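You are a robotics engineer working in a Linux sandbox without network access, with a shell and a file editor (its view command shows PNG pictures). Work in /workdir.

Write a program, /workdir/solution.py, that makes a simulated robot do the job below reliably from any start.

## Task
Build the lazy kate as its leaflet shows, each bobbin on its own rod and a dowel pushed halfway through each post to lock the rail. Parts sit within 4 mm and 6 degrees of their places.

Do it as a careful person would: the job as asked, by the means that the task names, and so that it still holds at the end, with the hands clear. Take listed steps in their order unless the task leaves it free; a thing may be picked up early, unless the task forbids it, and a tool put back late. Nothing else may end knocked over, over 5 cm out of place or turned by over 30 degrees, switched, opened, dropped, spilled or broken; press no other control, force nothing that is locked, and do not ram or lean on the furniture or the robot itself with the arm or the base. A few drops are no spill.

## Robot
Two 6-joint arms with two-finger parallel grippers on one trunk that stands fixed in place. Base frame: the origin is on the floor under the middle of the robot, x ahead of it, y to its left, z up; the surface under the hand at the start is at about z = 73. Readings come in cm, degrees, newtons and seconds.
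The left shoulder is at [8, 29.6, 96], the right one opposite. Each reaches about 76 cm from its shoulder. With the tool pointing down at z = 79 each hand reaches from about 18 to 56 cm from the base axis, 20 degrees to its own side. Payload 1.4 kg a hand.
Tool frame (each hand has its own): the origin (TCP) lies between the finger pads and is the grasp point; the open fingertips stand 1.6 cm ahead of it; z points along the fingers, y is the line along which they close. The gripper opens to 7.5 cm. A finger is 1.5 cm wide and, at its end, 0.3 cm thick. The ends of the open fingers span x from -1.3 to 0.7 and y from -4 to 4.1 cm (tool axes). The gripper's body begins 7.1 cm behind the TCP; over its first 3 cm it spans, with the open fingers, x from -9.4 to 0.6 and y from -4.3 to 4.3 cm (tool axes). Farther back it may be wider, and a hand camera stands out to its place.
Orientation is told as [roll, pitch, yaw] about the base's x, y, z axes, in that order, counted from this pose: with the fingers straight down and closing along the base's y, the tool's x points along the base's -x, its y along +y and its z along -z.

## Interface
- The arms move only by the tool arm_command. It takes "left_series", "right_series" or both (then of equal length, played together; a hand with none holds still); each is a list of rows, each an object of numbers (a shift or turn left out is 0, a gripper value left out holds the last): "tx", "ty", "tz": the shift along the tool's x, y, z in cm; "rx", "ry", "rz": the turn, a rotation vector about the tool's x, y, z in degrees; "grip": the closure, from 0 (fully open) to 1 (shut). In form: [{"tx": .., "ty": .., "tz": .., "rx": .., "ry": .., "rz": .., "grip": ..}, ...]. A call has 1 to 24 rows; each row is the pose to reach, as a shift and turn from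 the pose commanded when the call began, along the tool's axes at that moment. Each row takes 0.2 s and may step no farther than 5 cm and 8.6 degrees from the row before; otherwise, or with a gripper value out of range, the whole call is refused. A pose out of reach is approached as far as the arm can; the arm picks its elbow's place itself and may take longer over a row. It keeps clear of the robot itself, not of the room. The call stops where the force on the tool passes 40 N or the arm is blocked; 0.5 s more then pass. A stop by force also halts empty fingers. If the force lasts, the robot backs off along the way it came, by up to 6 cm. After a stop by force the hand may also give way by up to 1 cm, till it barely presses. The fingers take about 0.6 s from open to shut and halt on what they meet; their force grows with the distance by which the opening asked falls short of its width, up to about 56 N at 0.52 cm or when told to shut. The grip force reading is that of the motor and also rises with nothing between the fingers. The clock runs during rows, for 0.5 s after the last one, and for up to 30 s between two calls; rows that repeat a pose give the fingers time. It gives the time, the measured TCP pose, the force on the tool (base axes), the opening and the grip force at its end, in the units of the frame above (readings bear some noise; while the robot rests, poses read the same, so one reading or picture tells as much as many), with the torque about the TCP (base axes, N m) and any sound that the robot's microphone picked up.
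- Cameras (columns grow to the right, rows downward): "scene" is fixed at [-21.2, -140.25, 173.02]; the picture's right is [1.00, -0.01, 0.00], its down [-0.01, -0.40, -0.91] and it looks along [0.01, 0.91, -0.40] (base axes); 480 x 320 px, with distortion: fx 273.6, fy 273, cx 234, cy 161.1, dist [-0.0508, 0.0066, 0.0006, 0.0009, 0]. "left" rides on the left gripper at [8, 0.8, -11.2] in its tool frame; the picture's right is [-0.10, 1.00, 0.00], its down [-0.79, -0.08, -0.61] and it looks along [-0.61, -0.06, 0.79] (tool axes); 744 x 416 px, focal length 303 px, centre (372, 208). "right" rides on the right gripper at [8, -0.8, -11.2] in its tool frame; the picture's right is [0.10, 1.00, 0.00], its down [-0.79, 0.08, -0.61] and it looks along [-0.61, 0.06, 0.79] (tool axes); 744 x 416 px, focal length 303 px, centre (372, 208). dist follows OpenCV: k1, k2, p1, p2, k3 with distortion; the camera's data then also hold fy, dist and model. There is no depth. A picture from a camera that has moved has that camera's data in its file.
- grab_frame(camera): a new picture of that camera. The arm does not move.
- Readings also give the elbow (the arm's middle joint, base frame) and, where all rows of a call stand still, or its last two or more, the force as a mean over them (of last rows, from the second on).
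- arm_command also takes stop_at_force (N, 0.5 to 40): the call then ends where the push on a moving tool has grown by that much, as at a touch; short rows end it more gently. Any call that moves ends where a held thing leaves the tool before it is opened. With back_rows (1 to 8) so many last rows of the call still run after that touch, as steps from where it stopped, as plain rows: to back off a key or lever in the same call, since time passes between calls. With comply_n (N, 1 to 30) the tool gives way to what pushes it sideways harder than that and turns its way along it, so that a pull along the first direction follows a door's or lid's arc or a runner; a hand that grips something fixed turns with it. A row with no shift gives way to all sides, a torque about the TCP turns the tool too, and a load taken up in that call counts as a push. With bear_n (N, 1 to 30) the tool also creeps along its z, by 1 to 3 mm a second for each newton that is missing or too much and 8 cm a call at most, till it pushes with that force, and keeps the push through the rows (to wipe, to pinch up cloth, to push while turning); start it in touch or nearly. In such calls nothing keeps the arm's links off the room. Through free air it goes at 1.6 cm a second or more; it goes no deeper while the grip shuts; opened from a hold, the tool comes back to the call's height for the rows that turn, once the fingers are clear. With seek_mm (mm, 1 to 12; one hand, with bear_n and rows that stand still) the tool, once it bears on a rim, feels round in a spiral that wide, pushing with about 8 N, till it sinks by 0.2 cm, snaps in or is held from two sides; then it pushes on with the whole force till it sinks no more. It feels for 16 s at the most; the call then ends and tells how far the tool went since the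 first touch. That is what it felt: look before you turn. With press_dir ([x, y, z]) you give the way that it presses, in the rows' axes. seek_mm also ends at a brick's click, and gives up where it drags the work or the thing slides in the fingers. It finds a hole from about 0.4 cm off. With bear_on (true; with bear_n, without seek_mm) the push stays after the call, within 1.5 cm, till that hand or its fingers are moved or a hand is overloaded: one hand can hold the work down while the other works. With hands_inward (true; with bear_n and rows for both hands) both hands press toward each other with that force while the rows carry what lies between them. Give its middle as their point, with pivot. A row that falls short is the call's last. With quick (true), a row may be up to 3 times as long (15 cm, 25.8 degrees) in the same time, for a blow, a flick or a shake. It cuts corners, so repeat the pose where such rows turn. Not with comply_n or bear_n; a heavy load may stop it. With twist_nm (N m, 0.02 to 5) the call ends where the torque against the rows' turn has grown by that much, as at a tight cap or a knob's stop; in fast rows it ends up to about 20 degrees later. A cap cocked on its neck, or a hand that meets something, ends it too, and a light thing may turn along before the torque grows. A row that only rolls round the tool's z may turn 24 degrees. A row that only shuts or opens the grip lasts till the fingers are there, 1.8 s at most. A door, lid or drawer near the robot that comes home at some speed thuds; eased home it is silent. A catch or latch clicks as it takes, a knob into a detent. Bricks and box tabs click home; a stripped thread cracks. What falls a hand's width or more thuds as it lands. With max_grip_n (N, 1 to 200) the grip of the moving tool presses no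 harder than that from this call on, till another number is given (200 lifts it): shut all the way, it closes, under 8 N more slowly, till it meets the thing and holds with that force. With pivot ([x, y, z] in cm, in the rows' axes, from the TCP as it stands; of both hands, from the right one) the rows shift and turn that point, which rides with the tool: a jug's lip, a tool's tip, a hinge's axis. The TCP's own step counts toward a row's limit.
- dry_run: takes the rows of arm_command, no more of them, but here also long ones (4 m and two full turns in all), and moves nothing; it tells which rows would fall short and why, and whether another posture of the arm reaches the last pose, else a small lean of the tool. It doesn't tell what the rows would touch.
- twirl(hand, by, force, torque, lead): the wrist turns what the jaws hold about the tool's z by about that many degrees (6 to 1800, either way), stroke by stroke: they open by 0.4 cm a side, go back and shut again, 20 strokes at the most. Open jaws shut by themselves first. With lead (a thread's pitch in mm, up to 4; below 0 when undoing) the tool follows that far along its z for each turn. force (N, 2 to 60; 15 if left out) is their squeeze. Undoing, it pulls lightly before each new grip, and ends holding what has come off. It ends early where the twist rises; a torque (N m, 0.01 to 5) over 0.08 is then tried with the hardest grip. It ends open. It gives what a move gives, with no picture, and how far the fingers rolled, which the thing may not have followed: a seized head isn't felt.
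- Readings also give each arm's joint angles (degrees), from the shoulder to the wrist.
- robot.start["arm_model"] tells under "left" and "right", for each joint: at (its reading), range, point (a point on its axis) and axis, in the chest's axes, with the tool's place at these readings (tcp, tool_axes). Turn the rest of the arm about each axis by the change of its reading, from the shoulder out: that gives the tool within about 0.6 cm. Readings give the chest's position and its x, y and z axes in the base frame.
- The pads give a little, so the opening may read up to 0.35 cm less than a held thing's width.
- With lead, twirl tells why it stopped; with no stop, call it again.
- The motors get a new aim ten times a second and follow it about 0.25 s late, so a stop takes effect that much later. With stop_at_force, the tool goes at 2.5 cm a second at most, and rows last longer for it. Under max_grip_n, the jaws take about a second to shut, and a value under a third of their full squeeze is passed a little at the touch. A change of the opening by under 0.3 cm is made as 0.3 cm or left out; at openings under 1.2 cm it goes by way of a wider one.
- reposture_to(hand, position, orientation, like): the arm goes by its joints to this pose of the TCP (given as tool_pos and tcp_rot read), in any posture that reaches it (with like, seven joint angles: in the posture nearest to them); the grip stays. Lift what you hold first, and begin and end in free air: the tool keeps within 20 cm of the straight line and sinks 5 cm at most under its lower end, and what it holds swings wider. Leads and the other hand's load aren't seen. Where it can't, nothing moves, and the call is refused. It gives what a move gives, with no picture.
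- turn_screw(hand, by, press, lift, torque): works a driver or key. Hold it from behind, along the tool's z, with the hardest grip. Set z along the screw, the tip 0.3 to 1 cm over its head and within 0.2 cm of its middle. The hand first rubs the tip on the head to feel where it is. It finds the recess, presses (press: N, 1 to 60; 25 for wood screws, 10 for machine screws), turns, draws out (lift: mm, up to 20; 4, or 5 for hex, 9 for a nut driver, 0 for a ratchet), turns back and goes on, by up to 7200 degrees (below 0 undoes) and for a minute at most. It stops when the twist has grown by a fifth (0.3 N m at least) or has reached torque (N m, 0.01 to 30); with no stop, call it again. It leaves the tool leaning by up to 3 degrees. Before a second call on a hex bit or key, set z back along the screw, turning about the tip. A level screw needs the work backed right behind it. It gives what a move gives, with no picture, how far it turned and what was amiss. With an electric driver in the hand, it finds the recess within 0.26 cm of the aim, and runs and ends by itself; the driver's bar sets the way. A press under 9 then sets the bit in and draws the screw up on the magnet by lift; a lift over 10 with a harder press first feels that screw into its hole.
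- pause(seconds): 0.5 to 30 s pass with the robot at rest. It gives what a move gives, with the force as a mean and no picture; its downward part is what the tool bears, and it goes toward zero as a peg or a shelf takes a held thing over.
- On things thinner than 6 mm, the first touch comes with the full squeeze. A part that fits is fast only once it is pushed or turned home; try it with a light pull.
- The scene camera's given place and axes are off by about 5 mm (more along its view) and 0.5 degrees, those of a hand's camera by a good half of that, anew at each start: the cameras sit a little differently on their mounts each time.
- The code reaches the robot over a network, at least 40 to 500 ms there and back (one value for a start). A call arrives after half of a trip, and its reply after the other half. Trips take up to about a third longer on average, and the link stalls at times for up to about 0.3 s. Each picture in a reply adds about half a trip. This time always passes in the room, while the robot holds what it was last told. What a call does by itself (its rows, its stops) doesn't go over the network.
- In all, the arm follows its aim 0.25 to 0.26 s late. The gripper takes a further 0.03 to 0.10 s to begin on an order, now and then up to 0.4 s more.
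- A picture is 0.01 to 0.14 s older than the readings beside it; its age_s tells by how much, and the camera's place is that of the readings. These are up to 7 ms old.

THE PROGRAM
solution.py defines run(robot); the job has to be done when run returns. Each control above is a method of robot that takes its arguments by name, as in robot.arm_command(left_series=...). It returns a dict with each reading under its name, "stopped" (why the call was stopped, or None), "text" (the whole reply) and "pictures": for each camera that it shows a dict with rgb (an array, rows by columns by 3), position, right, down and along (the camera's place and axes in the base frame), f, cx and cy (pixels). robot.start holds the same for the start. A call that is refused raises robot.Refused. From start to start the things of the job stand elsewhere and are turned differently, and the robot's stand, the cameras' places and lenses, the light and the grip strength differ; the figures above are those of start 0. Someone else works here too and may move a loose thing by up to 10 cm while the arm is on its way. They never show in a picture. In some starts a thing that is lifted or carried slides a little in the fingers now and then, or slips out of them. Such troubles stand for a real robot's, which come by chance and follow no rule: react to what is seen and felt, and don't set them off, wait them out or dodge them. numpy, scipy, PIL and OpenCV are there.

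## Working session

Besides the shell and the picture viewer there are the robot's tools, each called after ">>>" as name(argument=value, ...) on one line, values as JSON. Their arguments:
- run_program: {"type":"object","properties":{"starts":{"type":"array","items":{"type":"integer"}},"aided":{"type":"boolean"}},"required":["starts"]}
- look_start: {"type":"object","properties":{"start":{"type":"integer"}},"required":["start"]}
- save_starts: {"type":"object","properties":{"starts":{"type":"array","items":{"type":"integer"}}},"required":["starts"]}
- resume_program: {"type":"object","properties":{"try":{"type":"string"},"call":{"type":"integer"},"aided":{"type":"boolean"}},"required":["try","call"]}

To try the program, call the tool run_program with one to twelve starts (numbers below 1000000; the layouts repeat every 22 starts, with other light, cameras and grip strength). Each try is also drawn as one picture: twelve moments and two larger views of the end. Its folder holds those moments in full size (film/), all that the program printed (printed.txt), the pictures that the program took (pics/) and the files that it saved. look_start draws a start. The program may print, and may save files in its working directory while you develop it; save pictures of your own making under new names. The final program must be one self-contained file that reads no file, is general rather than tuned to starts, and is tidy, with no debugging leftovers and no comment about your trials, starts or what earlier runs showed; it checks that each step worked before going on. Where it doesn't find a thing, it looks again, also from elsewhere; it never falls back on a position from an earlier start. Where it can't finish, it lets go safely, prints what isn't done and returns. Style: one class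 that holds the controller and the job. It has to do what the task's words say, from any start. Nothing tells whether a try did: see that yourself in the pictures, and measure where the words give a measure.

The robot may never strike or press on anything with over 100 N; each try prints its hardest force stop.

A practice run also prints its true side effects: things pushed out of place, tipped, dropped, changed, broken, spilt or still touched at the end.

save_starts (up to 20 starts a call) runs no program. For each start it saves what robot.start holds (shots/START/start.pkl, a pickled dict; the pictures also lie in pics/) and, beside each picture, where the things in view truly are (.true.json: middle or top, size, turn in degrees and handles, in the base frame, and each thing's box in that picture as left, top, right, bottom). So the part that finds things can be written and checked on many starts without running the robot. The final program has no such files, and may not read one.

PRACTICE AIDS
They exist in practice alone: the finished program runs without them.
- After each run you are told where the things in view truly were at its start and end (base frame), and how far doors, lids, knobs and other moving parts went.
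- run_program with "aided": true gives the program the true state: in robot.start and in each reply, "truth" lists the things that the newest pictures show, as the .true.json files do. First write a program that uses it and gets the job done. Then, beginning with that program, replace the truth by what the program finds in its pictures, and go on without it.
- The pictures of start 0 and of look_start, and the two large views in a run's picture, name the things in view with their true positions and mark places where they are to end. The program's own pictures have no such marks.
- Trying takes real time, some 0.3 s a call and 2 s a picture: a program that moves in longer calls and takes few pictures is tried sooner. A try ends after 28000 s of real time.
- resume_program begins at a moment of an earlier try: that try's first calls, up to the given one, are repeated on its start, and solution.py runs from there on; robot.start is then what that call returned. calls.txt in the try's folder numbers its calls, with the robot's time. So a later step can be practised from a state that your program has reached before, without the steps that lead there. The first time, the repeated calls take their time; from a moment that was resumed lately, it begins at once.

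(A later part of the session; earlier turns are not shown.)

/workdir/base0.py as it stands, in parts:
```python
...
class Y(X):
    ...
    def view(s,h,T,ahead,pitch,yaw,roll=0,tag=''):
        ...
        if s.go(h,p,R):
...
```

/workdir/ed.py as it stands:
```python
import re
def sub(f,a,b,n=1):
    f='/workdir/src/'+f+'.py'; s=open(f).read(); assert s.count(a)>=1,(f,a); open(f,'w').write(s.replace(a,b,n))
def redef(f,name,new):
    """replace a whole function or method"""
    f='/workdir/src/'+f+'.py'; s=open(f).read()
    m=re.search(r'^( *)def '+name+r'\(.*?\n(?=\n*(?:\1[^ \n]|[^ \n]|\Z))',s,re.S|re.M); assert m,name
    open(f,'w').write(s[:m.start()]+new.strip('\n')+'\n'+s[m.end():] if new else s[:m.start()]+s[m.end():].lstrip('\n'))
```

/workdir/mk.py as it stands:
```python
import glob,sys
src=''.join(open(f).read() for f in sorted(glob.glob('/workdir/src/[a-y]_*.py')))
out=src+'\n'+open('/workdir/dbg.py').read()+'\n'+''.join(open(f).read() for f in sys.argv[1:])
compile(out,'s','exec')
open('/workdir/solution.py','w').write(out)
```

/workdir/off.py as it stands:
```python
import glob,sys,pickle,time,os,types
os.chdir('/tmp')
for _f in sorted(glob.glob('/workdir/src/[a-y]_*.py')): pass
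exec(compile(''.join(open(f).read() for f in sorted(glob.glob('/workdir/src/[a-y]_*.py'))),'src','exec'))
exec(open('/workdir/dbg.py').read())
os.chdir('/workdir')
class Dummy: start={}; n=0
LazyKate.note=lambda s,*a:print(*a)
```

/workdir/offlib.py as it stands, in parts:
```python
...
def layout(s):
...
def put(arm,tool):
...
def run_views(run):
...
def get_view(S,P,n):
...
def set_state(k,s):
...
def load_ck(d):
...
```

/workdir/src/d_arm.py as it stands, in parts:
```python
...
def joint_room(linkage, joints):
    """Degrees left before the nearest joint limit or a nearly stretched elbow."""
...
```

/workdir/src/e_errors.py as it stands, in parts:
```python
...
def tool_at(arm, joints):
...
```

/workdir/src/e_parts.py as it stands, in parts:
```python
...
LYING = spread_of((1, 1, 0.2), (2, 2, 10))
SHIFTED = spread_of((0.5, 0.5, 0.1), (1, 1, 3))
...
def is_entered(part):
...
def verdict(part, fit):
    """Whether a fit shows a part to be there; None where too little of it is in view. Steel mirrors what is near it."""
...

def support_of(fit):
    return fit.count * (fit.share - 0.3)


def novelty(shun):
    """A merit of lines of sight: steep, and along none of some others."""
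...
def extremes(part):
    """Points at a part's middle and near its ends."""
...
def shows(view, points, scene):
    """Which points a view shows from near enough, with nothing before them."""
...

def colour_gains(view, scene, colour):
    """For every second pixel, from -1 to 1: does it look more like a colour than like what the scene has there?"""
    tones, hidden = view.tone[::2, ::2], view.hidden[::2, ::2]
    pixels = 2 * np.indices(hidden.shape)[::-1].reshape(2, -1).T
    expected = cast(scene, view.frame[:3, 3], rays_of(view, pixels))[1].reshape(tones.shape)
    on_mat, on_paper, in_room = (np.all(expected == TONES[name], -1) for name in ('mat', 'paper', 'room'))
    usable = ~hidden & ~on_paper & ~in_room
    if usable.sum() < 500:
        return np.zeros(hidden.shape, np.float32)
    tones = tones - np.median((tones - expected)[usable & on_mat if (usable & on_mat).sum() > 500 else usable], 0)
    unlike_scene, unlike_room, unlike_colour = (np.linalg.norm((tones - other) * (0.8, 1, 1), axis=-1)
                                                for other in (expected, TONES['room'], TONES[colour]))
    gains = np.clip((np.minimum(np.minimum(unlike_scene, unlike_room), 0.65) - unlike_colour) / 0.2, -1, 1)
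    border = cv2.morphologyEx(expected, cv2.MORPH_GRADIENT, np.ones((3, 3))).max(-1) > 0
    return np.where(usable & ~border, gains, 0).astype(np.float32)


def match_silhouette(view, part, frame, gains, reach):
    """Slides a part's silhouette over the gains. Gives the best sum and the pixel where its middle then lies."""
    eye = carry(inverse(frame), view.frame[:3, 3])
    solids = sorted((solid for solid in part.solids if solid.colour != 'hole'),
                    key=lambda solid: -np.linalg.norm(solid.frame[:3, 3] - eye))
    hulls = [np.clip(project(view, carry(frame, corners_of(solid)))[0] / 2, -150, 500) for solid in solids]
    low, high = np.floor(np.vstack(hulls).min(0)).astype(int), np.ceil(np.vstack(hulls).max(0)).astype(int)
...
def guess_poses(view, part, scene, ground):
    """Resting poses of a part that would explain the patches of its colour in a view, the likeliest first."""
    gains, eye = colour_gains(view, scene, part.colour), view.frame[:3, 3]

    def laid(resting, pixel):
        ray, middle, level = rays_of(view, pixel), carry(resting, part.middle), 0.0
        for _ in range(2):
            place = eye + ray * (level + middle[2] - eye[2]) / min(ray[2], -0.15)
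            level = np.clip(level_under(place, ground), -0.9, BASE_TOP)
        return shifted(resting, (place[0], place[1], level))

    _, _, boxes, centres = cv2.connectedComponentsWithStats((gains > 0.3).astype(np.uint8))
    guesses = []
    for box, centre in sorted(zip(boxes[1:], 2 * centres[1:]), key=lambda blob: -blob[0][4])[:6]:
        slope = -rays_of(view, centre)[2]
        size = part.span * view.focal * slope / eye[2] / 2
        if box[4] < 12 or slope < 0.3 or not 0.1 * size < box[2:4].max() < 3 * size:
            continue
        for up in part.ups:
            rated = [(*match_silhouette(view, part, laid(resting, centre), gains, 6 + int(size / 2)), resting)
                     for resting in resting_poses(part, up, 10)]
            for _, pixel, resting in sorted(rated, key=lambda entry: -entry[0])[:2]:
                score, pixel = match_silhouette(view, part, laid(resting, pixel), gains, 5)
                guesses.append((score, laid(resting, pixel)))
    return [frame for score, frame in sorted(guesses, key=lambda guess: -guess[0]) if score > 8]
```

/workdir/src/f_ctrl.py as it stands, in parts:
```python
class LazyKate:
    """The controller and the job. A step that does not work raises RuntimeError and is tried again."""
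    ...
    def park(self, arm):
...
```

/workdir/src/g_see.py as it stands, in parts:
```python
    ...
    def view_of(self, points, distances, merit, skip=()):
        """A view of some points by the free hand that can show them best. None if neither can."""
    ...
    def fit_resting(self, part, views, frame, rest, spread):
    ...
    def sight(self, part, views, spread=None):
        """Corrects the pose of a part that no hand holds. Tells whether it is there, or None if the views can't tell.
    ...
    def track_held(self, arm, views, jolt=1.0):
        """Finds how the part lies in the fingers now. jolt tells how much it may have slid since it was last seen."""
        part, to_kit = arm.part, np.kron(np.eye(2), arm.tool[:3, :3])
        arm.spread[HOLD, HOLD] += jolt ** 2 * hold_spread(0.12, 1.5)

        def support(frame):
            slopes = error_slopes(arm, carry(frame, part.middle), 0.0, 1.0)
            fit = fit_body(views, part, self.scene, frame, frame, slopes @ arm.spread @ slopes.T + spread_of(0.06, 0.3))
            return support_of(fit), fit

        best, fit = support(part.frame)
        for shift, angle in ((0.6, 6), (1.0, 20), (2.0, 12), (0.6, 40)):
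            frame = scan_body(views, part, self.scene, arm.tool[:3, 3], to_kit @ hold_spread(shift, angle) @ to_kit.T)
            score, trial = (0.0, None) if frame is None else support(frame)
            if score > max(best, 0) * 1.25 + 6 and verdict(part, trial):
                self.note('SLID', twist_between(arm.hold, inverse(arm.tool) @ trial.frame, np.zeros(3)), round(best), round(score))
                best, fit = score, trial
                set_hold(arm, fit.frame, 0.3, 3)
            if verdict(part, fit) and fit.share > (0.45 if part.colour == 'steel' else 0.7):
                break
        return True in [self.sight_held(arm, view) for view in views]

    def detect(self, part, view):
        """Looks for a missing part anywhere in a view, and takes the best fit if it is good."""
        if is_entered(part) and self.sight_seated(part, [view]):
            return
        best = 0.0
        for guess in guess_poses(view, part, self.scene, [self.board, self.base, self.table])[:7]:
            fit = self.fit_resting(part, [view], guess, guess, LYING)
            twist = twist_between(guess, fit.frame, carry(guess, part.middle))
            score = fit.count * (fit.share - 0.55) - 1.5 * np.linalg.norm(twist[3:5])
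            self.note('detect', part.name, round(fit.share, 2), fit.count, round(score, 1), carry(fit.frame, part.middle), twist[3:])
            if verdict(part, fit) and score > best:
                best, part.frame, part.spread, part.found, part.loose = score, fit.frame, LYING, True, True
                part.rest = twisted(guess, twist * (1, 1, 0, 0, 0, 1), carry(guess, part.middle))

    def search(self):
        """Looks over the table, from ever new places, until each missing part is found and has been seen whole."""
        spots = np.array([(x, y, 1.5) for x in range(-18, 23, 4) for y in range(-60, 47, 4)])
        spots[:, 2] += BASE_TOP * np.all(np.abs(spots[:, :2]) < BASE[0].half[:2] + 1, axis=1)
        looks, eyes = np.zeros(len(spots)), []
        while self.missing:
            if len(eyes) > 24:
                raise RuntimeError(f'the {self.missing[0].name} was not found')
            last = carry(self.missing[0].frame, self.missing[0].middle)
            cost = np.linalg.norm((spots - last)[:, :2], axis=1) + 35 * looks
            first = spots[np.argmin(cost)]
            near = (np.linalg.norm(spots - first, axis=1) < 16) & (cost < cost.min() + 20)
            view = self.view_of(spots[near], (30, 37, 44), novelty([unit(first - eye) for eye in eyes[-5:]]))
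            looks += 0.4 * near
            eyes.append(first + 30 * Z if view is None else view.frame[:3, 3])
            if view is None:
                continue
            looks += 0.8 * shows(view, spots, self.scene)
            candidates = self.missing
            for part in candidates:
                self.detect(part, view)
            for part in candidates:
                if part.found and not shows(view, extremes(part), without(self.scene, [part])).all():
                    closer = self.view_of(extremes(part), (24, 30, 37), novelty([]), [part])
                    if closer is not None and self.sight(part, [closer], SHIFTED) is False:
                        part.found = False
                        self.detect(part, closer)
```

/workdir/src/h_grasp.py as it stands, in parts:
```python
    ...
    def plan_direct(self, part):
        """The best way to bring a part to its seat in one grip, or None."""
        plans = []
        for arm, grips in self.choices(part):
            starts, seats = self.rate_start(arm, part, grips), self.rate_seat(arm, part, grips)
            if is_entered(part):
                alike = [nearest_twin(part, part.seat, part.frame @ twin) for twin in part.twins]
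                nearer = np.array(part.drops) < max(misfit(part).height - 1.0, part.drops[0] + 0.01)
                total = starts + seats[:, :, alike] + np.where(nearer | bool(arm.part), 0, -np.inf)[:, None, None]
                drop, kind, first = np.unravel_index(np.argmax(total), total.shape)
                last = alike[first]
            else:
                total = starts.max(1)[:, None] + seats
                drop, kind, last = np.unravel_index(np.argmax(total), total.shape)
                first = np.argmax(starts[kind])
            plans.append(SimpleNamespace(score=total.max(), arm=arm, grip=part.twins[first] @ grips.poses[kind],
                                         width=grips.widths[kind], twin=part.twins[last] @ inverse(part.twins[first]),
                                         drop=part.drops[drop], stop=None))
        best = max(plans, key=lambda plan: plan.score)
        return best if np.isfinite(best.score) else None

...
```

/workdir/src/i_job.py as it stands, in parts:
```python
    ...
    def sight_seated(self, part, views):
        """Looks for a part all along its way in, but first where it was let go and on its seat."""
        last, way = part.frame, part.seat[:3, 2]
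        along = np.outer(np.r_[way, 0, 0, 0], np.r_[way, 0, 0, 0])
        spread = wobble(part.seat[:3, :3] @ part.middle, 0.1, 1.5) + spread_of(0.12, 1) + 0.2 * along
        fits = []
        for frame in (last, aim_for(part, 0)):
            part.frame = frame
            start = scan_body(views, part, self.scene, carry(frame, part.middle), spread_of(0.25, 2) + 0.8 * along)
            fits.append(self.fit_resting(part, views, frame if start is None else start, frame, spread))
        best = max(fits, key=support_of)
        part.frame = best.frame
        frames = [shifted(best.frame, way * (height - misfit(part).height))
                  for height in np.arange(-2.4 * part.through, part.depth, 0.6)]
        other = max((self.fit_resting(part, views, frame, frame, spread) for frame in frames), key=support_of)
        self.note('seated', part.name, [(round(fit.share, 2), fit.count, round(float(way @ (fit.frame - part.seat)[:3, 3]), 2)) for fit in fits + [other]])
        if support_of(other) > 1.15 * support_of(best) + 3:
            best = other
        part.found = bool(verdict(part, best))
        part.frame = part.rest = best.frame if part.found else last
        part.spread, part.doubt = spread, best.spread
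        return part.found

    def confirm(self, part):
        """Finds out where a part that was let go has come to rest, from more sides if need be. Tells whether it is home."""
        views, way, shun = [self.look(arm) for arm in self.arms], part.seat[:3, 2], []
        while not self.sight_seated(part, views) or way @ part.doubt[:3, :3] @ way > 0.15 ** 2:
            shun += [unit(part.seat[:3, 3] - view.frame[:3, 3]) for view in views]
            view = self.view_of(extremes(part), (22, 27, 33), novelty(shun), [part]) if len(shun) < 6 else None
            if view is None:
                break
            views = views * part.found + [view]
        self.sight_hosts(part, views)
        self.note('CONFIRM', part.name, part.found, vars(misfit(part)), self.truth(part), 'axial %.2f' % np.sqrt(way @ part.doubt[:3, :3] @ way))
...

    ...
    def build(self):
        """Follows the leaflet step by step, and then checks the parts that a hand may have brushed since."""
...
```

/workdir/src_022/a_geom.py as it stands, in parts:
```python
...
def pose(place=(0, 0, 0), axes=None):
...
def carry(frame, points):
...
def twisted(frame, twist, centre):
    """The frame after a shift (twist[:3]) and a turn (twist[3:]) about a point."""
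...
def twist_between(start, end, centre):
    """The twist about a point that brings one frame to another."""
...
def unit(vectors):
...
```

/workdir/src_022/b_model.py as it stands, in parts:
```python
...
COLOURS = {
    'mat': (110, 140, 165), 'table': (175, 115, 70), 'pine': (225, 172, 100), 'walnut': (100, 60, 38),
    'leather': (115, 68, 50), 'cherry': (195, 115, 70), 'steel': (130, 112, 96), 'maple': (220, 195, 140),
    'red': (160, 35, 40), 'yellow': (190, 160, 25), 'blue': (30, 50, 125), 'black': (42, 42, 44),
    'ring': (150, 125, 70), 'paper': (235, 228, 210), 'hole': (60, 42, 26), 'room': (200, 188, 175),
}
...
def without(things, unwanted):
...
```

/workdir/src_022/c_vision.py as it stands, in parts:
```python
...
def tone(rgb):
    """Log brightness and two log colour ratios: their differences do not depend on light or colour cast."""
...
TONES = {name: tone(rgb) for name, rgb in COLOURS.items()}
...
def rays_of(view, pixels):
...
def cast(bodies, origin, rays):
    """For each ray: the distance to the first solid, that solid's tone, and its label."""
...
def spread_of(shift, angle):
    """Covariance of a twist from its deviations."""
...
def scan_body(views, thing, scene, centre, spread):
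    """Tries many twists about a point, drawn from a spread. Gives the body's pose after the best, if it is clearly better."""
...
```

```bash
cd /workdir && cat > /tmp/e1.py <<'E'
exec(open('/workdir/ed.py').read())
sub('b_model',"'mat': (110, 140, 165), 'table': (175, 115, 70)","'mat': (116, 135, 152), 'table': (160, 108, 72)")
sub('b_model',"'red': (160, 35, 40), 'yellow': (190, 160, 25), 'blue': (30, 50, 125), 'black': (42, 42, 44)","'red': (140, 38, 36), 'yellow': (180, 150, 28), 'blue': (36, 52, 112), 'black': (50, 50, 51)")
redef('e_parts','colour_gains','''
def colour_gains(view, scene, colour):
    """For every second pixel, from -1 to 1: does it look more like a colour than like what the scene has there?

    Also tells which of these pixels lie before the leaflet, whose drawings have the same colours.
    """
    tones, hidden = view.tone[::2, ::2], view.hidden[::2, ::2]
    pixels = 2 * np.indices(hidden.shape)[::-1].reshape(2, -1).T
    expected = cast(scene, view.frame[:3, 3], rays_of(view, pixels))[1].reshape(tones.shape)
    on_mat, on_paper, in_room = (np.all(expected == TONES[name], -1) for name in ('mat', 'paper', 'room'))
    plain = ~hidden & ~on_paper & ~in_room
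    if plain.sum() < 500:
        return np.zeros(hidden.shape, np.float32), on_paper
    light = np.median((tones - expected)[plain & on_mat if (plain & on_mat).sum() > 500 else plain], 0)
    shades = [tone(np.minimum(np.multiply(COLOURS[colour], shade * np.exp(2 * light[0])), 255)) + light * (0, 1, 1)
              for shade in (0.75, 1.0, 1.3)]
    unlike_scene, unlike_room, *unlike_shades = (np.linalg.norm((tones - other) * (0.8, 1, 1), axis=-1)
                                                 for other in [expected + light, TONES['room'] + light] + shades)
    unlike_colour = np.min(unlike_shades, 0) + 0.03
    gains = np.clip((np.minimum(np.minimum(unlike_scene, unlike_room), 0.6) - unlike_colour) / 0.2, -1, 1)
    border = cv2.morphologyEx(expected, cv2.MORPH_GRADIENT, np.ones((3, 3))).max(-1) > 0
    return np.where(~hidden & ~in_room & ~border, gains, 0).astype(np.float32), on_paper
''')
sub('e_parts',"gains, eye = colour_gains(view, scene, part.colour), view.frame[:3, 3]","(gains, on_paper), eye = colour_gains(view, scene, part.colour), view.frame[:3, 3]")
sub('e_parts',"connectedComponentsWithStats((gains > 0.3).astype","connectedComponentsWithStats(((gains > 0.3) & ~on_paper).astype")
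redef('g_see','detect','''
    def detect(self, part, view):
        """Looks for a missing part anywhere in a view, and takes the best fit if it is good."""
        if is_entered(part):
            self.sight_seated(part, [view])
        best = 1e3 if part.found else 0.0
        for guess in guess_poses(view, part, self.scene, [self.board, self.base, self.table])[:7]:
            fit = self.fit_resting(part, [view], guess, guess, LYING)
            if fit.share < 0.7:
                trial = SimpleNamespace(**{**vars(part), 'frame': guess})
                start = scan_body([view], trial, self.scene, carry(guess, part.middle), LYING)
                fit = fit if start is None else max(fit, self.fit_resting(part, [view], start, guess, LYING), key=support_of)
            twist = twist_between(guess, fit.frame, carry(guess, part.middle))
            score = fit.count * (fit.share - 0.55) - 1.5 * np.linalg.norm(twist[3:5])
            self.note('detect', part.name, round(fit.share, 2), fit.count, round(score, 1), carry(fit.frame, part.middle), twist[3:])
            if verdict(part, fit) and score > best:
                best, part.frame, part.spread, part.found, part.loose = score, fit.frame, LYING, True, True
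                part.rest = twisted(guess, twist * (1, 1, 0, 0, 0, 1), carry(guess, part.middle))
''')
sub('g_see',"""        if is_entered(part):
            self.sight_seated(part, [view])
        best = 1e3 if part.found else 0.0
""","""        if is_entered(part) and verdict(part, self.sight_seated(part, [view])):
            return
        best = 0.0
""")
sub('i_job',"""        part.spread, part.doubt = spread, best.spread
        return part.found
""","""        part.spread, part.doubt = spread, best.spread
        return best
""")
sub('i_job','''but first where it was let go and on its seat."""''','''but first where it was let go and on its seat. Gives the best fit."""''')
sub('i_job',"""        while not self.sight_seated(part, views) or way @ part.doubt[:3, :3] @ way > 0.15 ** 2:
""","""        while not is_clear(part, self.sight_seated(part, views)) or way @ part.doubt[:3, :3] @ way > 0.15 ** 2:
""")
sub('e_parts','''def support_of(''','''def is_clear(part, fit):
    """Whether a fit leaves no doubt."""
    return verdict(part, fit) and fit.share > (0.45 if part.colour == 'steel' else 0.7)


def support_of(''')
sub('g_see',"if verdict(part, fit) and fit.share > (0.45 if part.colour == 'steel' else 0.7):","if is_clear(part, fit):")
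E
python /tmp/e1.py; cat > t15.py <<'E'
# detection over the early views of runs, against the places finally known
exec(open('/workdir/offlib.py').read())
LazyKate.note=lambda s,*a:None
for run in sys.argv[2:]:
    d,S,P=run_views(run); k=load_ck(d)
    fin=[s for s in S if all(f for _,f in s['parts'])][0]
    for s in [s for s in S if s['n']<=fin['n']][:int(sys.argv[1])]:
        v,_=get_view(S,P,s['n']); v.arm=k.left if s['side']=='left' else k.right; out=''; t0=time.process_time()
        for i in (8,9,10,11,14):
            set_state(k,fin); p=k.parts[i]; true=carry(p.frame,p.middle); ax=p.frame[:3,2]; vis=shows(v,extremes(p),without(k.scene,[p])).mean()
            for j in (8,9,10,11,14):
                if j>=i: k.parts[j].found=False
            p.frame=pose((0,50,0)); k.detect(p,v)
            e=np.linalg.norm(carry(p.frame,p.middle)-true)
            if p.found or vis>0.3: out+=f' | {p.name[:4]} vis{vis:.1f} '+(f'err {e:.1f}'+('!' if e>1 or abs(ax@p.frame[:3,2])<0.9 else '') if p.found else 'MISS')
        print(run[4:],s['n'],out,'%.1fs'%(time.process_time()-t0))
E
python t15.py 30 022_start10 & python t15.py 30 022_start0 022_start2 > /tmp/o2; wait; cat /tmp/o2
```

```text
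start10 8  | yell vis0.0 err 0.4 | blue vis1.0 err 0.0 | rail vis0.4 err 0.4 | peg vis1.0 err 0.0 2.1s
start10 10  | yell vis1.0 err 0.2 | blue vis0.6 err 0.2 1.7s
start10 12  | yell vis1.0 err 0.1 | blue vis0.8 err 0.2 3.1s
start10 14  | blue vis0.0 err 0.5 | red  vis0.0 err 2.9! | rail vis0.6 MISS 2.8s
start10 16  | red  vis1.0 err 0.0 | rail vis0.4 err 14.4! | peg vis1.0 err 0.7 2.4s
start10 18  | rail vis0.4 err 17.2! 2.1s
start10 20  | yell vis0.8 err 0.2 | rail vis0.0 err 16.1! 2.3s
start10 22  | yell vis1.0 err 0.2 | blue vis0.4 err 0.3 2.9s
start10 24  | yell vis0.0 err 0.1 | rail vis0.0 err 1.2! 2.8s
start10 26  | yell vis1.0 err 0.3 | blue vis1.0 err 0.3 3.9s
start10 27  | yell vis0.8 err 0.2 | rail vis0.0 err 34.9! 1.2s
start10 28  | yell vis1.0 err 0.3 | blue vis1.0 err 0.4 3.6s
start10 30  1.9s
start10 32  | yell vis0.0 err 1.7! | blue vis1.0 err 0.3 | rail vis0.4 err 0.6 1.9s
start10 34  | yell vis1.0 err 0.1 | blue vis0.2 err 0.2 1.5s
start10 36  | blue vis0.8 err 0.2 1.3s
start10 38  | yell vis0.6 err 0.2 | blue vis0.0 err 0.3 3.7s
start10 40  | yell vis0.2 err 0.1 | blue vis0.0 err 0.1 | red  vis1.0 err 0.5 | rail vis0.4 err 0.6 2.6s
start10 42  | yell vis1.0 err 0.2 | blue vis1.0 err 0.3 3.0s
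start10 44  | blue vis1.0 err 0.1 1.0s
start10 46  2.6s
start10 48  | yell vis1.0 err 0.3 1.5s
start10 50  | yell vis0.4 err 0.3 | rail vis0.4 MISS | peg vis0.0 err 83.6! 3.1s
start10 52  | yell vis1.0 err 0.2 | blue vis0.4 err 0.2 2.6s
start10 54  | red  vis0.2 err 0.2 | peg vis0.8 err 0.4 0.9s
start10 56  | yell vis1.0 err 0.4 | blue vis0.4 MISS 3.1s
start10 58  | rail vis0.6 MISS 2.9s
start10 60  | yell vis0.2 err 1.8! | rail vis0.6 err 0.0 2.1s
start10 62  | yell vis0.2 err 0.3 | blue vis0.6 err 0.3 | rail vis1.0 err 0.0 1.4s
start0 8  | blue vis1.0 err 0.1 | red  vis0.6 err 0.4 | rail vis0.0 err 9.0! | peg vis1.0 err 0.0 3.1s
start0 10  | yell vis1.0 err 0.6 | blue vis0.4 err 0.4 | red  vis1.0 err 0.0 2.1s
start0 12  | blue vis0.6 err 0.4 | red  vis0.0 err 2.0! | rail vis0.4 err 1.7! | peg vis1.0 err 0.5 1.8s
start0 14  | blue vis0.2 err 0.1 | rail vis1.0 err 0.0 | peg vis0.0 err 0.2 1.8s
start0 16  | yell vis1.0 err 0.0 | blue vis0.8 err 0.2 | red  vis1.0 err 0.5 | rail vis0.0 err 0.3 2.5s
start0 19  0.8s
start2 8  | yell vis0.4 err 0.0 | blue vis0.6 err 0.0 | red  vis1.0 err 0.0 | rail vis0.2 err 0.1 | peg vis0.0 err 0.1 2.1s
start2 10  | yell vis1.0 err 0.1 | blue vis1.0 err 0.0 | red  vis1.0 err 0.0 | peg vis1.0 err 0.1 2.3s
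```

```bash
cd /workdir && python t10.py 022_start10 rail 14 16 18 20 27 58 | cut -c1-130; cat > /tmp/t.py <<'E'
exec(open('/workdir/offlib.py').read())
d,S,P=run_views('022_start10'); k=load_ck(d); ims=[]
for n in (14,16,20,58):
    v,s=get_view(S,P,n); set_state(k,s); p=k.parts[11]; p.found=False
    g=colour_gains(v,k.scene,'pine')[0]; g=cv2.resize(g,(744,416),interpolation=cv2.INTER_NEAREST)
    im=np.stack([np.clip(g,0,1)*255,np.clip(-g,0,1)*100,0*g],-1)
    ims.append(np.hstack([v.rgb,im])[:330])
cv2.imwrite('v/m.png',np.vstack(ims)[:,:,::-1].astype(np.uint8))
E
python /tmp/t.py
```

```text
14 [-20.66  26.68  24.94]
     detect rail 0.2 103 -37.8 [-5.18  2.61  1.61] [-1.15 -0.87 22.69]
     detect rail 0.03 34 -18.7 [-4.55  1.64  0.63] [-0.52  0.42 20.99]
     detect rail 0.27 88 -25.0 [-7.    0.22  3.32] [0.27 0.26 9.95]
     detect rail 0.17 66 -26.2 [-5.36  0.86  1.58] [-0.51 -0.35 21.36]
     detect rail 0.31 90 -23.4 [-6.91  0.83  2.96] [-1.16  0.48  9.72]
     detect rail 0.25 89 -30.6 [-7.21  0.95  3.39] [ 1.02 -2.21 11.9 ]
     detect rail 0.2 55 -20.4 [-5.48 -2.07  0.98] [-0.13 -0.77  6.46]
  => rail False [ 0.  50.   0.6]
   t 2.1
16 [-20.51 -60.55  22.14]
     detect rail 0.48 50 -5.7 [-0.09 -5.23  3.47] [-1.36  0.48 -1.7 ]
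     detect rail 0.21 70 -24.4 [-0.53 -5.02  3.32] [-0.63 -0.01 -0.04]
     detect rail 0.66 29 1.0 [ 0.32 -3.72  2.95] [ -0.81   1.14 -12.44]
     detect rail 0.75 24 1.6 [ 0.25 -4.47  3.02] [-1.75  1.2  -3.55]
     detect rail 0.5 2 -0.7 [-0.   -4.85  3.39] [0.4  0.06 0.09]
     detect rail 0.14 58 -24.2 [-0.18  1.2   3.43] [ 0.17 -0.04 -1.19]
     detect rail 0.09 46 -21.9 [-2.54  4.91  3.39] [-0.34 -0.14 -1.99]
  => rail True [ 0.25 -4.47  3.02]
   t 1.2
18 [-10.03  53.43  19.96]
     detect rail 0.38 80 -16.6 [-3.93  5.07  2.84] [-1.75  0.11 -1.26]
     detect rail 0.61 38 -1.2 [0.51 4.12 3.07] [ 2.16  0.31 -8.51]
     detect rail 0.39 80 -16.4 [-4.81  5.89  3.21] [-1.92 -1.16 -5.81]
     detect rail 0.42 78 -11.3 [-2.45  6.12  3.08] [-0.86  0.28 11.8 ]
     detect rail 0.83 24 3.5 [-0.21  4.64  3.39] [ 1.97 -0.97 -9.86]
     detect rail 0.54 54 -4.0 [0.61 4.7  3.39] [ 2.02  0.85 -8.41]
  => rail True [-0.21  4.64  3.39]
   t 1.7
20 [  8.19 -35.12  23.27]
     detect rail 0.62 88 3.4 [ 1.57 -1.39  2.73] [-1.52 -1.54  0.59]
     detect rail 0.2 70 -28.3 [ 0.09 -7.62  3.34] [ 2.42  0.73 -7.32]
     detect rail 0.49 86 -8.9 [ 1.46 -2.28  3.28] [-2.11 -1.2  -8.3 ]
     detect rail 0.64 85 3.8 [ 1.82 -2.03  3.14] [-2.02  1.04  0.51]
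     detect rail 0.47 81 -9.4 [ 1.46 -2.61  3.22] [ -1.45   1.25 -11.11]
     detect rail 0.61 88 2.3 [ 1.5  -1.3   2.68] [-1.31 -1.73 -9.61]
     detect rail 0.49 86 -8.8 [ 1.42 -2.15  3.2 ] [-1.98 -1.19 -8.29]
  => rail True [ 1.82 -2.03  3.14]
   t 2.0
27 [  8.16 -35.16  23.3 ]
     detect rail 0.0 0 -0.0 [22.03 -1.45  0.97] [0. 0. 0.]
     detect rail 0.0 0 -0.0 [21.83 -2.29  0.97] [0. 0. 0.]
     detect rail 0.0 0 -0.0 [23.82 -2.42  0.97] [0. 0. 0.]
     detect rail 0.0 0 -8.4 [23.98  0.62  0.72] [-4.99  2.57 -5.67]
     detect rail 0.0 0 -7.5 [24.37 -1.37  0.79] [  4.17   2.72 -23.24]
     detect rail 0.4 48 -10.6 [19.86  3.71  0.91] [  0.95  -1.88 -20.12]
     detect rail 0.0 0 -6.4 [22.73 -0.35  0.56] [-4.26  0.4  -7.86]
  => rail False [ 0.  50.   0.6]
   t 0.7
58 [-13.48 -17.99  30.86]
     detect rail 0.55 64 -4.3 [ 0.66 -0.7   3.01] [-2.38  1.35  9.11]
     detect rail 0.53 64 -5.2 [ 0.67 -0.72  3.01] [-2.36  1.3   9.15]
     detect rail 0.51 68 -5.4 [ 0.29 -1.14  3.39] [-1.77  0.97  9.74]
     detect rail 0.6 67 -1.5 [ 0.24 -0.9   3.35] [-2.79  1.34  8.87]
     detect rail 0.36 67 -16.0 [ 0.28 -1.15  3.45] [-2.08 -0.27  7.32]
     detect rail 0.41 66 -12.8 [ 0.37 -1.06  3.33] [-2.27  0.64  8.42]
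     detect rail 0.39 66 -13.4 [ 0.19 -1.19  3.37] [-1.94  0.71  7.84]
  => rail False [ 0.  50.   0.6]
   t 2.2
```

View /workdir/v/m.png

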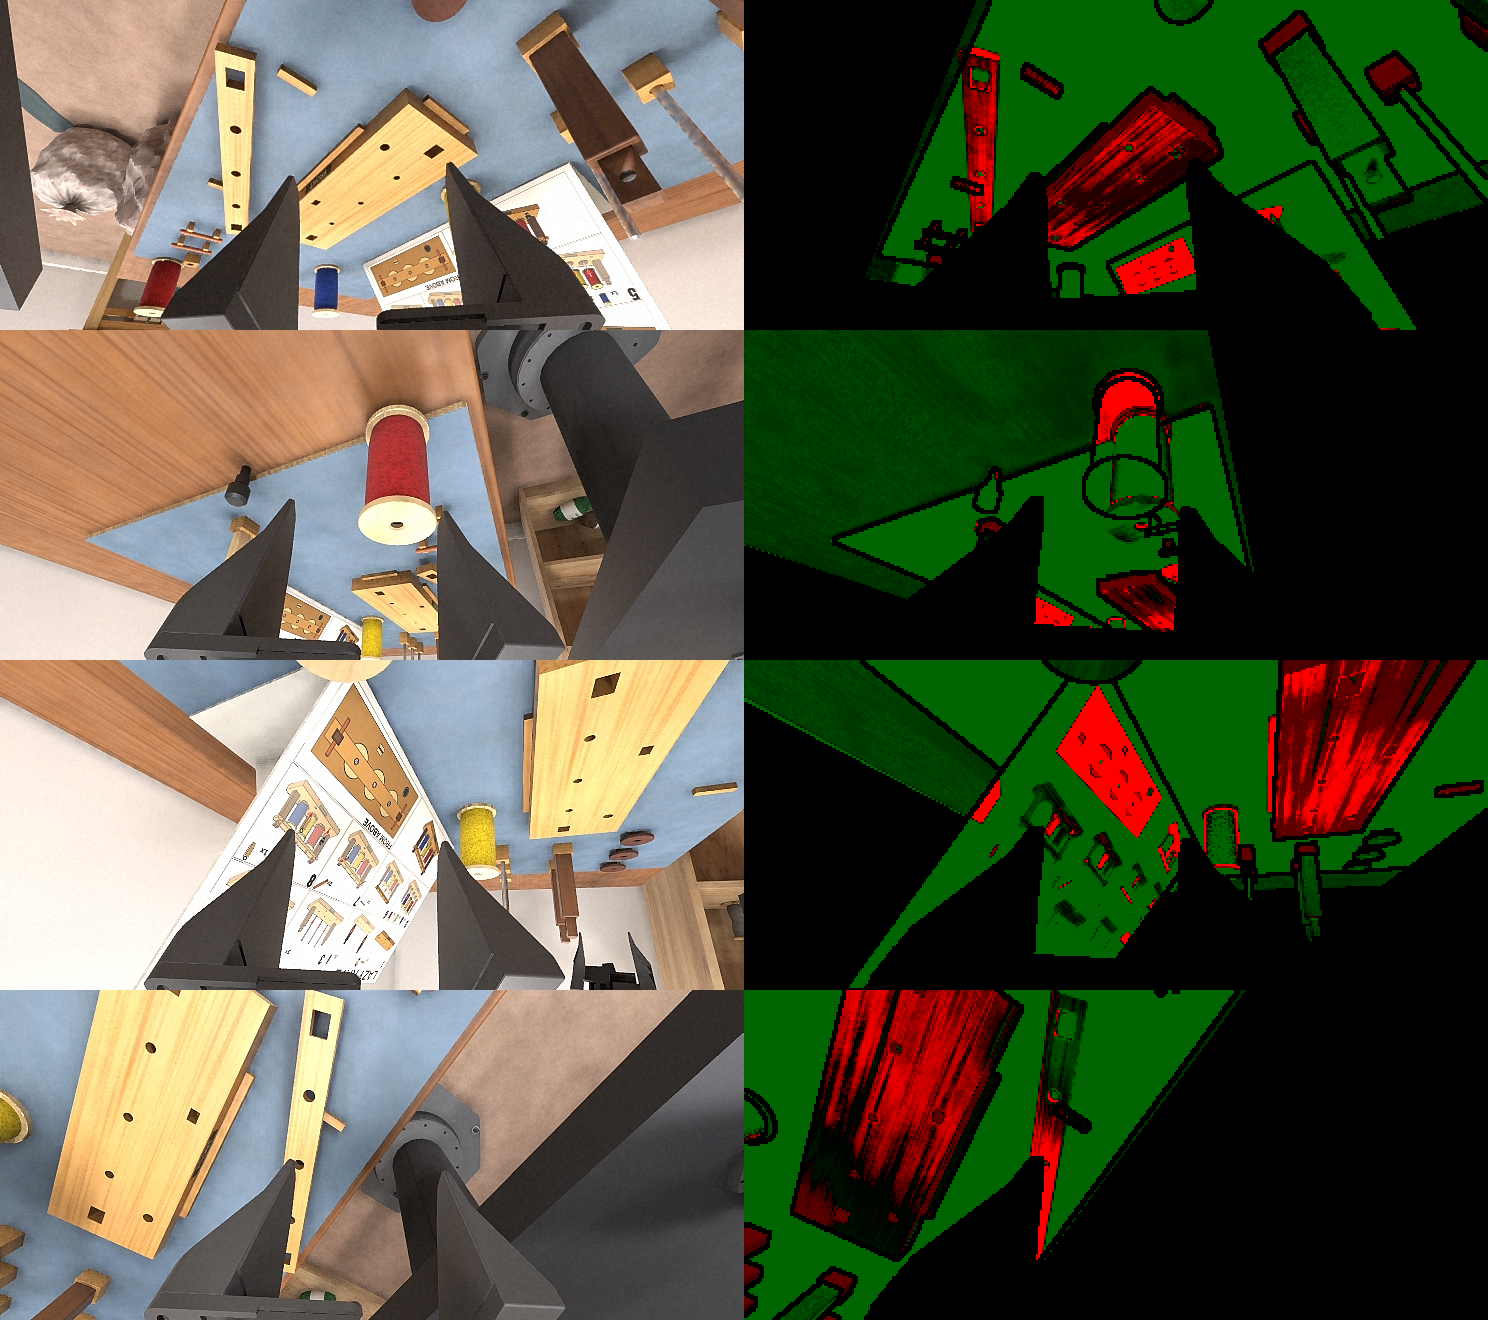

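```bash
cd /workdir && cat > /tmp/e1.py <<'E'
exec(open('/workdir/ed.py').read())
sub('e_parts',"for shade in (0.75, 1.0, 1.3)]","for shade in (0.75, 1.0, 1.3, 1.65)]")
sub('e_parts',"""    on_mat, on_paper, in_room = (np.all(expected == TONES[name], -1) for name in ('mat', 'paper', 'room'))
""","""    on_mat, on_paper, in_room, alike = (np.all(expected == TONES[name], -1) for name in ('mat', 'paper', 'room', colour))
""")
sub('e_parts',"""    unlike_colour = np.min(unlike_shades, 0) + 0.03
    gains = np.clip((np.minimum(np.minimum(unlike_scene, unlike_room), 0.6) - unlike_colour) / 0.2, -1, 1)
""","""    unlike_rest = np.minimum(unlike_scene, np.where(on_mat, 0.55, np.minimum(unlike_room, 0.55)))
    gains = np.clip((unlike_rest - np.min(unlike_shades, 0) - 0.03) / 0.2, -1, 1)
""")
sub('e_parts',"~hidden & ~in_room & ~border","~hidden & ~in_room & ~alike & ~border")
redef('g_see','detect','''
    def detect(self, part, view):
        """Looks for a part where it last was and anywhere else in a view. Gives the score of the best fit, if it is good."""
        if is_entered(part) and verdict(part, self.sight_seated(part, [view])):
            return np.inf
        best, part.found = 0.0, False
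        for guess in [part.rest] + guess_poses(view, part, self.scene, [self.board, self.base, self.table])[:7]:
            fit = self.fit_resting(part, [view], guess, guess, LYING)
            if not is_clear(part, fit):
                trial = SimpleNamespace(**{**vars(part), 'frame': guess})
                start = scan_body([view], trial, self.scene, carry(guess, part.middle), LYING)
                fit = fit if start is None else max(fit, self.fit_resting(part, [view], start, guess, LYING), key=support_of)
            twist = twist_between(guess, fit.frame, carry(guess, part.middle))
            score = fit.count * (fit.share - (0.3 if part.colour == 'steel' else 0.6)) - 1.5 * np.linalg.norm(twist[3:5])
            self.note('detect', part.name, round(fit.share, 2), fit.count, round(score, 1), carry(fit.frame, part.middle), twist[3:])
            if verdict(part, fit) and score > best:
                best, part.frame, part.spread, part.found, part.loose = score, fit.frame, LYING, True, True
                part.rest = twisted(guess, twist * (1, 1, 0, 0, 0, 1), carry(guess, part.middle))
        return best
''')
sub('g_see',"""            candidates = self.missing
            for part in candidates:
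                self.detect(part, view)
            for part in candidates:
                if part.found and not shows(view, extremes(part), without(self.scene, [part])).all():
                    closer = self.view_of(extremes(part), (24, 30, 37), novelty([]), [part])
                    if closer is not None and self.sight(part, [closer], SHIFTED) is False:
                        part.found = False
                        self.detect(part, closer)
""","""            for part, score in [(part, self.detect(part, view)) for part in self.missing]:
                if part.found and (score < 15 or not shows(view, extremes(part), without(self.scene, [part])).all()):
                    closer = self.view_of(extremes(part), (22, 29, 37), novelty([]), [part])
                    if closer is not None:
                        self.detect(part, closer)
""")
E
python /tmp/e1.py; sed -i 's/p.frame=pose((0,50,0)); k.detect/p.rest=p.frame=pose((0,50,0)); sc=k.detect/; s/f.err {e:.1f}./f"err {e:.1f} s{sc:.0f}"/' t15.py t10.py
python t15.py 30 022_start10 & python t15.py 30 022_start0 022_start2 > /tmp/o2; wait; cat /tmp/o2
```

```text
start10 8  | yell vis0.0 err 0.4 s20 | blue vis1.0 err 0.0 s34 | rail vis0.4 err 0.4 s18 | peg vis1.0 err 0.0 s9 1.6s
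start10 10  | yell vis1.0 err 0.2 s42 | blue vis0.6 err 0.2 s19 1.4s
start10 12  | yell vis1.0 err 0.1 s21 | blue vis0.8 err 0.2 s11 1.2s
start10 14  | blue vis0.0 err 0.5 s12 | red  vis0.0 err 2.9 s1! | rail vis0.6 err 7.3 s29! 1.6s
start10 16  | red  vis1.0 err 0.0 s55 | rail vis0.4 MISS | peg vis1.0 err 0.7 s11 1.7s
start10 18  | rail vis0.4 err 1.2 s17! 1.6s
start10 20  | yell vis0.8 err 0.2 s19 1.6s
start10 22  | yell vis1.0 err 0.2 s27 | blue vis0.4 err 0.3 s22 1.5s
start10 24  | yell vis0.0 err 0.1 s1 | rail vis0.0 err 1.6 s18! 1.8s
start10 26  | yell vis1.0 err 0.3 s26 | blue vis1.0 err 0.3 s36 2.0s
start10 27  | yell vis0.8 err 0.3 s18 | rail vis0.0 err 34.9 s17! 1.3s
start10 28  | yell vis1.0 err 0.3 s27 | blue vis1.0 err 0.3 s33 1.8s
start10 30  1.5s
start10 32  | yell vis0.0 err 1.7 s2! | blue vis1.0 err 0.3 s30 | rail vis0.4 err 0.6 s39 1.6s
start10 34  | yell vis1.0 err 0.1 s29 | blue vis0.2 err 0.2 s11 1.4s
start10 36  | blue vis0.8 err 0.2 s27 1.3s
start10 38  | yell vis0.6 err 0.3 s0 | blue vis0.0 err 0.3 s25 1.5s
start10 40  | yell vis0.2 err 0.1 s5 | blue vis0.0 err 0.1 s20 | red  vis1.0 err 0.5 s12 | rail vis0.4 err 0.6 s21 2.3s
start10 42  | yell vis1.0 err 0.2 s27 | blue vis1.0 err 0.3 s31 1.9s
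start10 44  | blue vis1.0 err 0.1 s44 0.8s
start10 46  | rail vis0.2 err 0.1 s53 1.4s
start10 48  | yell vis1.0 err 0.3 s36 2.2s
start10 50  | yell vis0.4 err 0.3 s4 | rail vis0.4 err 0.2 s19 | peg vis0.0 err 83.6 s2! 2.2s
start10 52  | yell vis1.0 err 0.2 s33 | blue vis0.4 err 0.2 s14 1.7s
start10 54  | red  vis0.2 err 0.2 s29 | peg vis0.8 err 0.4 s6 1.3s
start10 56  | yell vis1.0 err 0.4 s16 | blue vis0.4 MISS 1.0s
start10 58  | rail vis0.6 err 6.3 s16! 2.0s
start10 60  | yell vis0.2 err 1.8 s4! | rail vis0.6 err 0.0 s71 1.6s
start10 62  | yell vis0.2 err 0.3 s11 | blue vis0.6 err 0.3 s31 | rail vis1.0 err 0.0 s91 1.8s
start0 8  | blue vis1.0 err 0.1 s44 | red  vis0.6 err 0.4 s35 | peg vis1.0 err 0.0 s9 1.4s
start0 10  | yell vis1.0 err 0.5 s24 | blue vis0.4 err 0.4 s16 | red  vis1.0 err 0.0 s54 2.3s
start0 12  | blue vis0.6 err 0.4 s12 | red  vis0.0 err 1.8 s2! | rail vis0.4 err 1.4 s27! | peg vis1.0 err 0.5 s12 1.7s
start0 14  | blue vis0.2 err 0.1 s7 | rail vis1.0 err 0.0 s90 | peg vis0.0 err 0.2 s9 1.5s
start0 16  | yell vis1.0 err 0.0 s26 | blue vis0.8 err 0.2 s49 | red  vis1.0 err 0.5 s21 | rail vis0.0 err 0.5 s67 2.7s
start0 19  0.5s
start2 8  | yell vis0.4 err 0.0 s18 | blue vis0.6 err 0.0 s16 | red  vis1.0 err 0.0 s37 | rail vis0.2 err 0.0 s13 | peg vis0.0 err 0.1 s7 1.8s
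start2 10  | yell vis1.0 err 0.1 s41 | blue vis1.0 err 0.0 s25 | red  vis1.0 err 0.0 s49 | peg vis1.0 err 0.1 s11 1.9s
```

```bash
cd /workdir && cat > /tmp/e1.py <<'E'
exec(open('/workdir/ed.py').read())
sub('g_see','''Gives the score of the best fit, if it is good."""
        if is_entered(part) and verdict(part, self.sight_seated(part, [view])):
            return np.inf
        best, part.found = 0.0, False
''','''Tells whether it was seen whole and well."""
        if is_entered(part) and verdict(part, self.sight_seated(part, [view])):
            return True
        best, part.found, well = 0.0, False, False
''')
sub('g_see','''carry(guess, part.middle))
        return best
''','''carry(guess, part.middle))
                well = fit.share > 0.8 and fit.count > 45
        return well and shows(view, extremes(part), without(self.scene, [part])).all()
''')
sub('g_see',"""            for part, score in [(part, self.detect(part, view)) for part in self.missing]:
                if part.found and (score < 15 or not shows(view, extremes(part), without(self.scene, [part])).all()):
                    closer = self.view_of(extremes(part), (22, 29, 37), novelty([]), [part])
                    if closer is not None:
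                        self.detect(part, closer)
""","""            for part in [part for part in self.missing if not self.detect(part, view)]:
                self.look_closer(part)
""")
sub('g_see',"    def search(self):","""    def look_closer(self, part):
        \"\"\"Views a part that was only glimpsed from nearer by, until it is seen well or proves not to be there.\"\"\"
        shun = []
        while part.found and len(shun) < 2:
            view = self.view_of(extremes(part), (21, 28, 37), novelty(shun), [part])
            if view is None or self.detect(part, view):
                return
            shun.append(unit(carry(part.frame, part.middle) - view.frame[:3, 3]))

    def search(self):""")
E
python /tmp/e1.py; python mk.py; cat > t16.py <<'E'
# kinematic dry run of the whole job: no vision, arms follow exactly
exec(open('/workdir/offlib.py').read())
class K(LazyKate):
    def play(s,arm,postures,rest=1,**o):
        s.rows+=len(postures); s.calls+=1
        J=np.array(postures); sl=joint_room(arm.linkage,J).min()
        if sl<0: s.log.append(f'LIMIT {arm.side} {sl:.0f} {s.cur.name}')
        put(arm,tool_at(arm,postures[-1]))
    def command(s,arm,rows,**o):
        if 'grip' in rows[0]:
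            g=(1-rows[0]['grip'])*7.5; arm.gap=g if g>0.01 else s.w
    def look(s,arm): s.looks+=1; return SimpleNamespace(arm=arm,frame=arm.tool@arm.camera)
    def track_held(s,*a): return True
    def sight(s,*a): return True
    def sight_hosts(s,part,views,steady=False):
        for h in part.hosts: h.doubt=spread_of((0.01,0.01,0.01),0.01) if len(views)>2 else h.spread
    def sight_seated(s,part,views): part.doubt=spread_of(.01,.01); return SimpleNamespace(share=1,count=100)
    def take(s,part,plan): s.w=plan.width; return LazyKate.take(s,part,plan)
    def note(s,*a):
        if a[0]=='STEP': s.cur=s.nxt
        if a[0]=='TROUBLE' or (a[0]=='route' and (a[2]>30 or a[3]>45)): s.log.append(f'{s.cur.name} {a}')
    def save(s,p): s.nxt=p
    def truth(s,p): return ''
for n in map(int,sys.argv[1:]):
    k=layout(n); k.__class__=K; k.rows=k.calls=k.looks=0; k.log=[]; t0=time.process_time(); k.cur=k.parts[0]
    for a in k.arms: k.park(a)
    k.build(); print(n,'rows',k.rows,'calls',k.calls,'looks',k.looks,'cpu %.0f'%(time.process_time()-t0),*k.log,sep=' | ')
E
python t16.py $(seq 0 10) > /tmp/o1 2>&1 & python t16.py $(seq 11 21) > /tmp/o2 2>&1; wait; cat /tmp/o1 /tmp/o2 | grep -v "is built" | cut -c1-700
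```

```text
0 | rows | 2079 | calls | 210 | looks | 265 | cpu 6
1 | rows | 2121 | calls | 211 | looks | 265 | cpu 6 | rod ('route', 'left', 60, 41.1, 3) | blue bobbin ('route', 'right', 60, 56.2, 3)
no truth peg
2 | rows | 2183 | calls | 215 | looks | 265 | cpu 6 | rod ('route', 'left', 60, 47.5, 3) | peg ('route', 'right', 60, 42.0, 4)
3 | rows | 2093 | calls | 210 | looks | 265 | cpu 9 | peg ('route', 'left', 120, 29.8, 5) | peg ('route', 'left', 120, 42.0, 6)
4 | rows | 2127 | calls | 212 | looks | 265 | cpu 6 | washer ('route', 'left', 60, 42.8, 2)
5 | rows | 2194 | calls | 215 | looks | 265 | cpu 6
6 | rows | 2159 | calls | 212 | looks | 265 | cpu 6 | rod ('route', 'left', 60, 47.4, 3)
7 | rows | 2115 | calls | 213 | looks | 265 | cpu 6 | rod ('route', 'left', 60, 41.2, 3) | yellow bobbin ('route', 'left', 60, 48.5, 2)
8 | rows | 2317 | calls | 221 | looks | 270 | cpu 7 | rod ('route', 'left', 60, 40.0, 3) | washer ('route', 'left', 60, 12.3, 3)
Stopped because the dowel does not sit right. Not fitted: dowel, dowel, peg, guide
9 | rows | 2206 | calls | 241 | looks | 312 | cpu 8 | blue bobbin ('route', 'left', 60, 39.7, 4) | blue bobbin ('route', 'left', 60, 50.0, 5)
10 | rows | 2183 | calls | 215 | looks | 265 | cpu 6
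11 | rows | 2179 | calls | 220 | looks | 270 | cpu 6
12 | rows | 2195 | calls | 214 | looks | 265 | cpu 5 | peg ('route', 'left', 60, 50.8, 3)
13 | rows | 2120 | calls | 212 | looks | 265 | cpu 7 | rod ('route', 'left', 60, 41.1, 3) | washer ('route', 'right', 120, inf, None)
Stopped because the dowel does not sit right. Not fitted: dowel, peg, guide
14 | rows | 2471 | calls | 263 | looks | 339 | cpu 9 | rod ('route', 'left', 60, 45.5, 3)
15 | rows | 2189 | calls | 215 | looks | 265 | cpu 6
16 | rows | 2214 | calls | 215 | looks | 265 | cpu 6 | rod ('route', 'left', 60, 40.0, 3)
Stopped because the dowel does not sit right. Not fitted: dowel, dowel, peg, guide
17 | rows | 2130 | calls | 239 | looks | 312 | cpu 8 | washer ('route', 'left', 60, 48.2, 2)
18 | rows | 2122 | calls | 211 | looks | 265 | cpu 6 | rod ('route', 'left', 60, 41.0, 3)
19 | rows | 2188 | calls | 215 | looks | 265 | cpu 6
no truth peg
20 | rows | 2175 | calls | 214 | looks | 265 | cpu 6
21 | rows | 2111 | calls | 213 | looks | 265 | cpu 6 | rod ('route', 'left', 60, 41.0, 3)
```

```bash
cd /workdir && sed "s/if a\[0\]=='STEP': s.cur=s.nxt/if a[0]=='STEP': s.cur=s.nxt\n        if s.cur.name=='dowel' and a[0] in('PLAN','CONFIRM','OFF'): print(*map(_fmt,a))/" t16.py > /tmp/t.py; python /tmp/t.py 9 | cut -c1-150 | head -30
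```

```text
PLAN dowel right 6.2 grip [1.4 0.  3.6] toolz [ 0.  0. -1.] drop 2.0 stop None
PLAN dowel right 3.0 grip [ 1.4  -0.    3.65] toolz [-0. -0. -1.] drop 2.0 stop None
OFF height=5.72 aside=0.01 angle=0.02  | host  doubt [0.   0.25 0.  ]
OFF height=4.46 aside=0.02 angle=0.00  | host  doubt [0.   0.25 0.  ]
OFF height=2.91 aside=0.03 angle=0.01  | host  doubt [0.   0.25 0.  ]
OFF height=2.93 aside=0.01 angle=0.03  | host  doubt [0.   0.25 0.  ]
OFF height=2.01 aside=0.02 angle=0.01  | host  doubt [0.   0.25 0.  ]
CONFIRM dowel True height=2.01 aside=0.02 angle=0.01  axial 0.01
PLAN dowel right 8.1 grip [0.64 0.37 6.12] toolz [ 0.57 -0.   -0.82] drop 0.0 stop None
PLAN dowel right 3.9 grip [0.65 0.37 6.13] toolz [ 0.57 -0.   -0.82] drop 2.0 stop None
OFF height=2.03 aside=0.02 angle=0.03  | host  doubt [0.   0.25 0.  ]
OFF height=2.01 aside=0.02 angle=0.03  | host  doubt [0.   0.25 0.  ]
CONFIRM dowel True height=2.01 aside=0.02 angle=0.03  axial 0.01
PLAN dowel right 8.1 grip [0.64 0.37 6.12] toolz [ 0.57 -0.   -0.82] drop 0.0 stop None
PLAN dowel right 3.9 grip [0.65 0.37 6.13] toolz [ 0.57 -0.   -0.82] drop 2.0 stop None
OFF height=2.03 aside=0.02 angle=0.03  | host  doubt [0.   0.25 0.  ]
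OFF height=2.01 aside=0.02 angle=0.03  | host  doubt [0.   0.25 0.  ]
CONFIRM dowel True height=2.01 aside=0.02 angle=0.03  axial 0.01
PLAN dowel right 8.1 grip [0.64 0.37 6.12] toolz [ 0.57 -0.   -0.82] drop 0.0 stop None
PLAN dowel right 3.9 grip [0.65 0.37 6.13] toolz [ 0.57 -0.   -0.82] drop 2.0 stop None
OFF height=2.03 aside=0.02 angle=0.03  | host  doubt [0.   0.25 0.  ]
OFF height=2.01 aside=0.02 angle=0.03  | host  doubt [0.   0.25 0.  ]
CONFIRM dowel True height=2.01 aside=0.02 angle=0.03  axial 0.01
PLAN dowel right 8.1 grip [0.64 0.37 6.12] toolz [ 0.57 -0.   -0.82] drop 0.0 stop None
PLAN dowel right 3.9 grip [0.65 0.37 6.13] toolz [ 0.57 -0.   -0.82] drop 2.0 stop None
OFF height=2.03 aside=0.02 angle=0.03  | host  doubt [0.   0.25 0.  ]
OFF height=2.01 aside=0.02 angle=0.03  | host  doubt [0.   0.25 0.  ]
CONFIRM dowel True height=2.01 aside=0.02 angle=0.03  axial 0.01
PLAN dowel right 8.1 grip [0.64 0.37 6.12] toolz [ 0.57 -0.   -0.82] drop 0.0 stop None
PLAN dowel right 3.9 grip [0.65 0.37 6.13] toolz [ 0.57 -0.   -0.82] drop 2.0 stop None
```

```bash
cd /workdir && cat > /tmp/e1.py <<'E'
exec(open('/workdir/ed.py').read())
sub('h_grasp',"np.where(nearer | bool(arm.part), 0, -np.inf)[:, None, None]","np.where(nearer, 0, -20 if arm.part else -np.inf)[:, None, None]")
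E
python /tmp/e1.py; python t16.py 9 14 17 | cut -c1-200; python mk.py
```

```text
The lazy kate is built.
9 | rows | 2190 | calls | 212 | looks | 265 | cpu 7 | blue bobbin ('route', 'left', 60, 39.7, 4) | blue bobbin ('route', 'left', 60, 50.0, 5)
The lazy kate is built.
14 | rows | 2257 | calls | 214 | looks | 265 | cpu 6 | rod ('route', 'left', 60, 45.5, 3)
The lazy kate is built.
17 | rows | 2141 | calls | 211 | looks | 265 | cpu 6 | washer ('route', 'left', 60, 48.2, 2)
```

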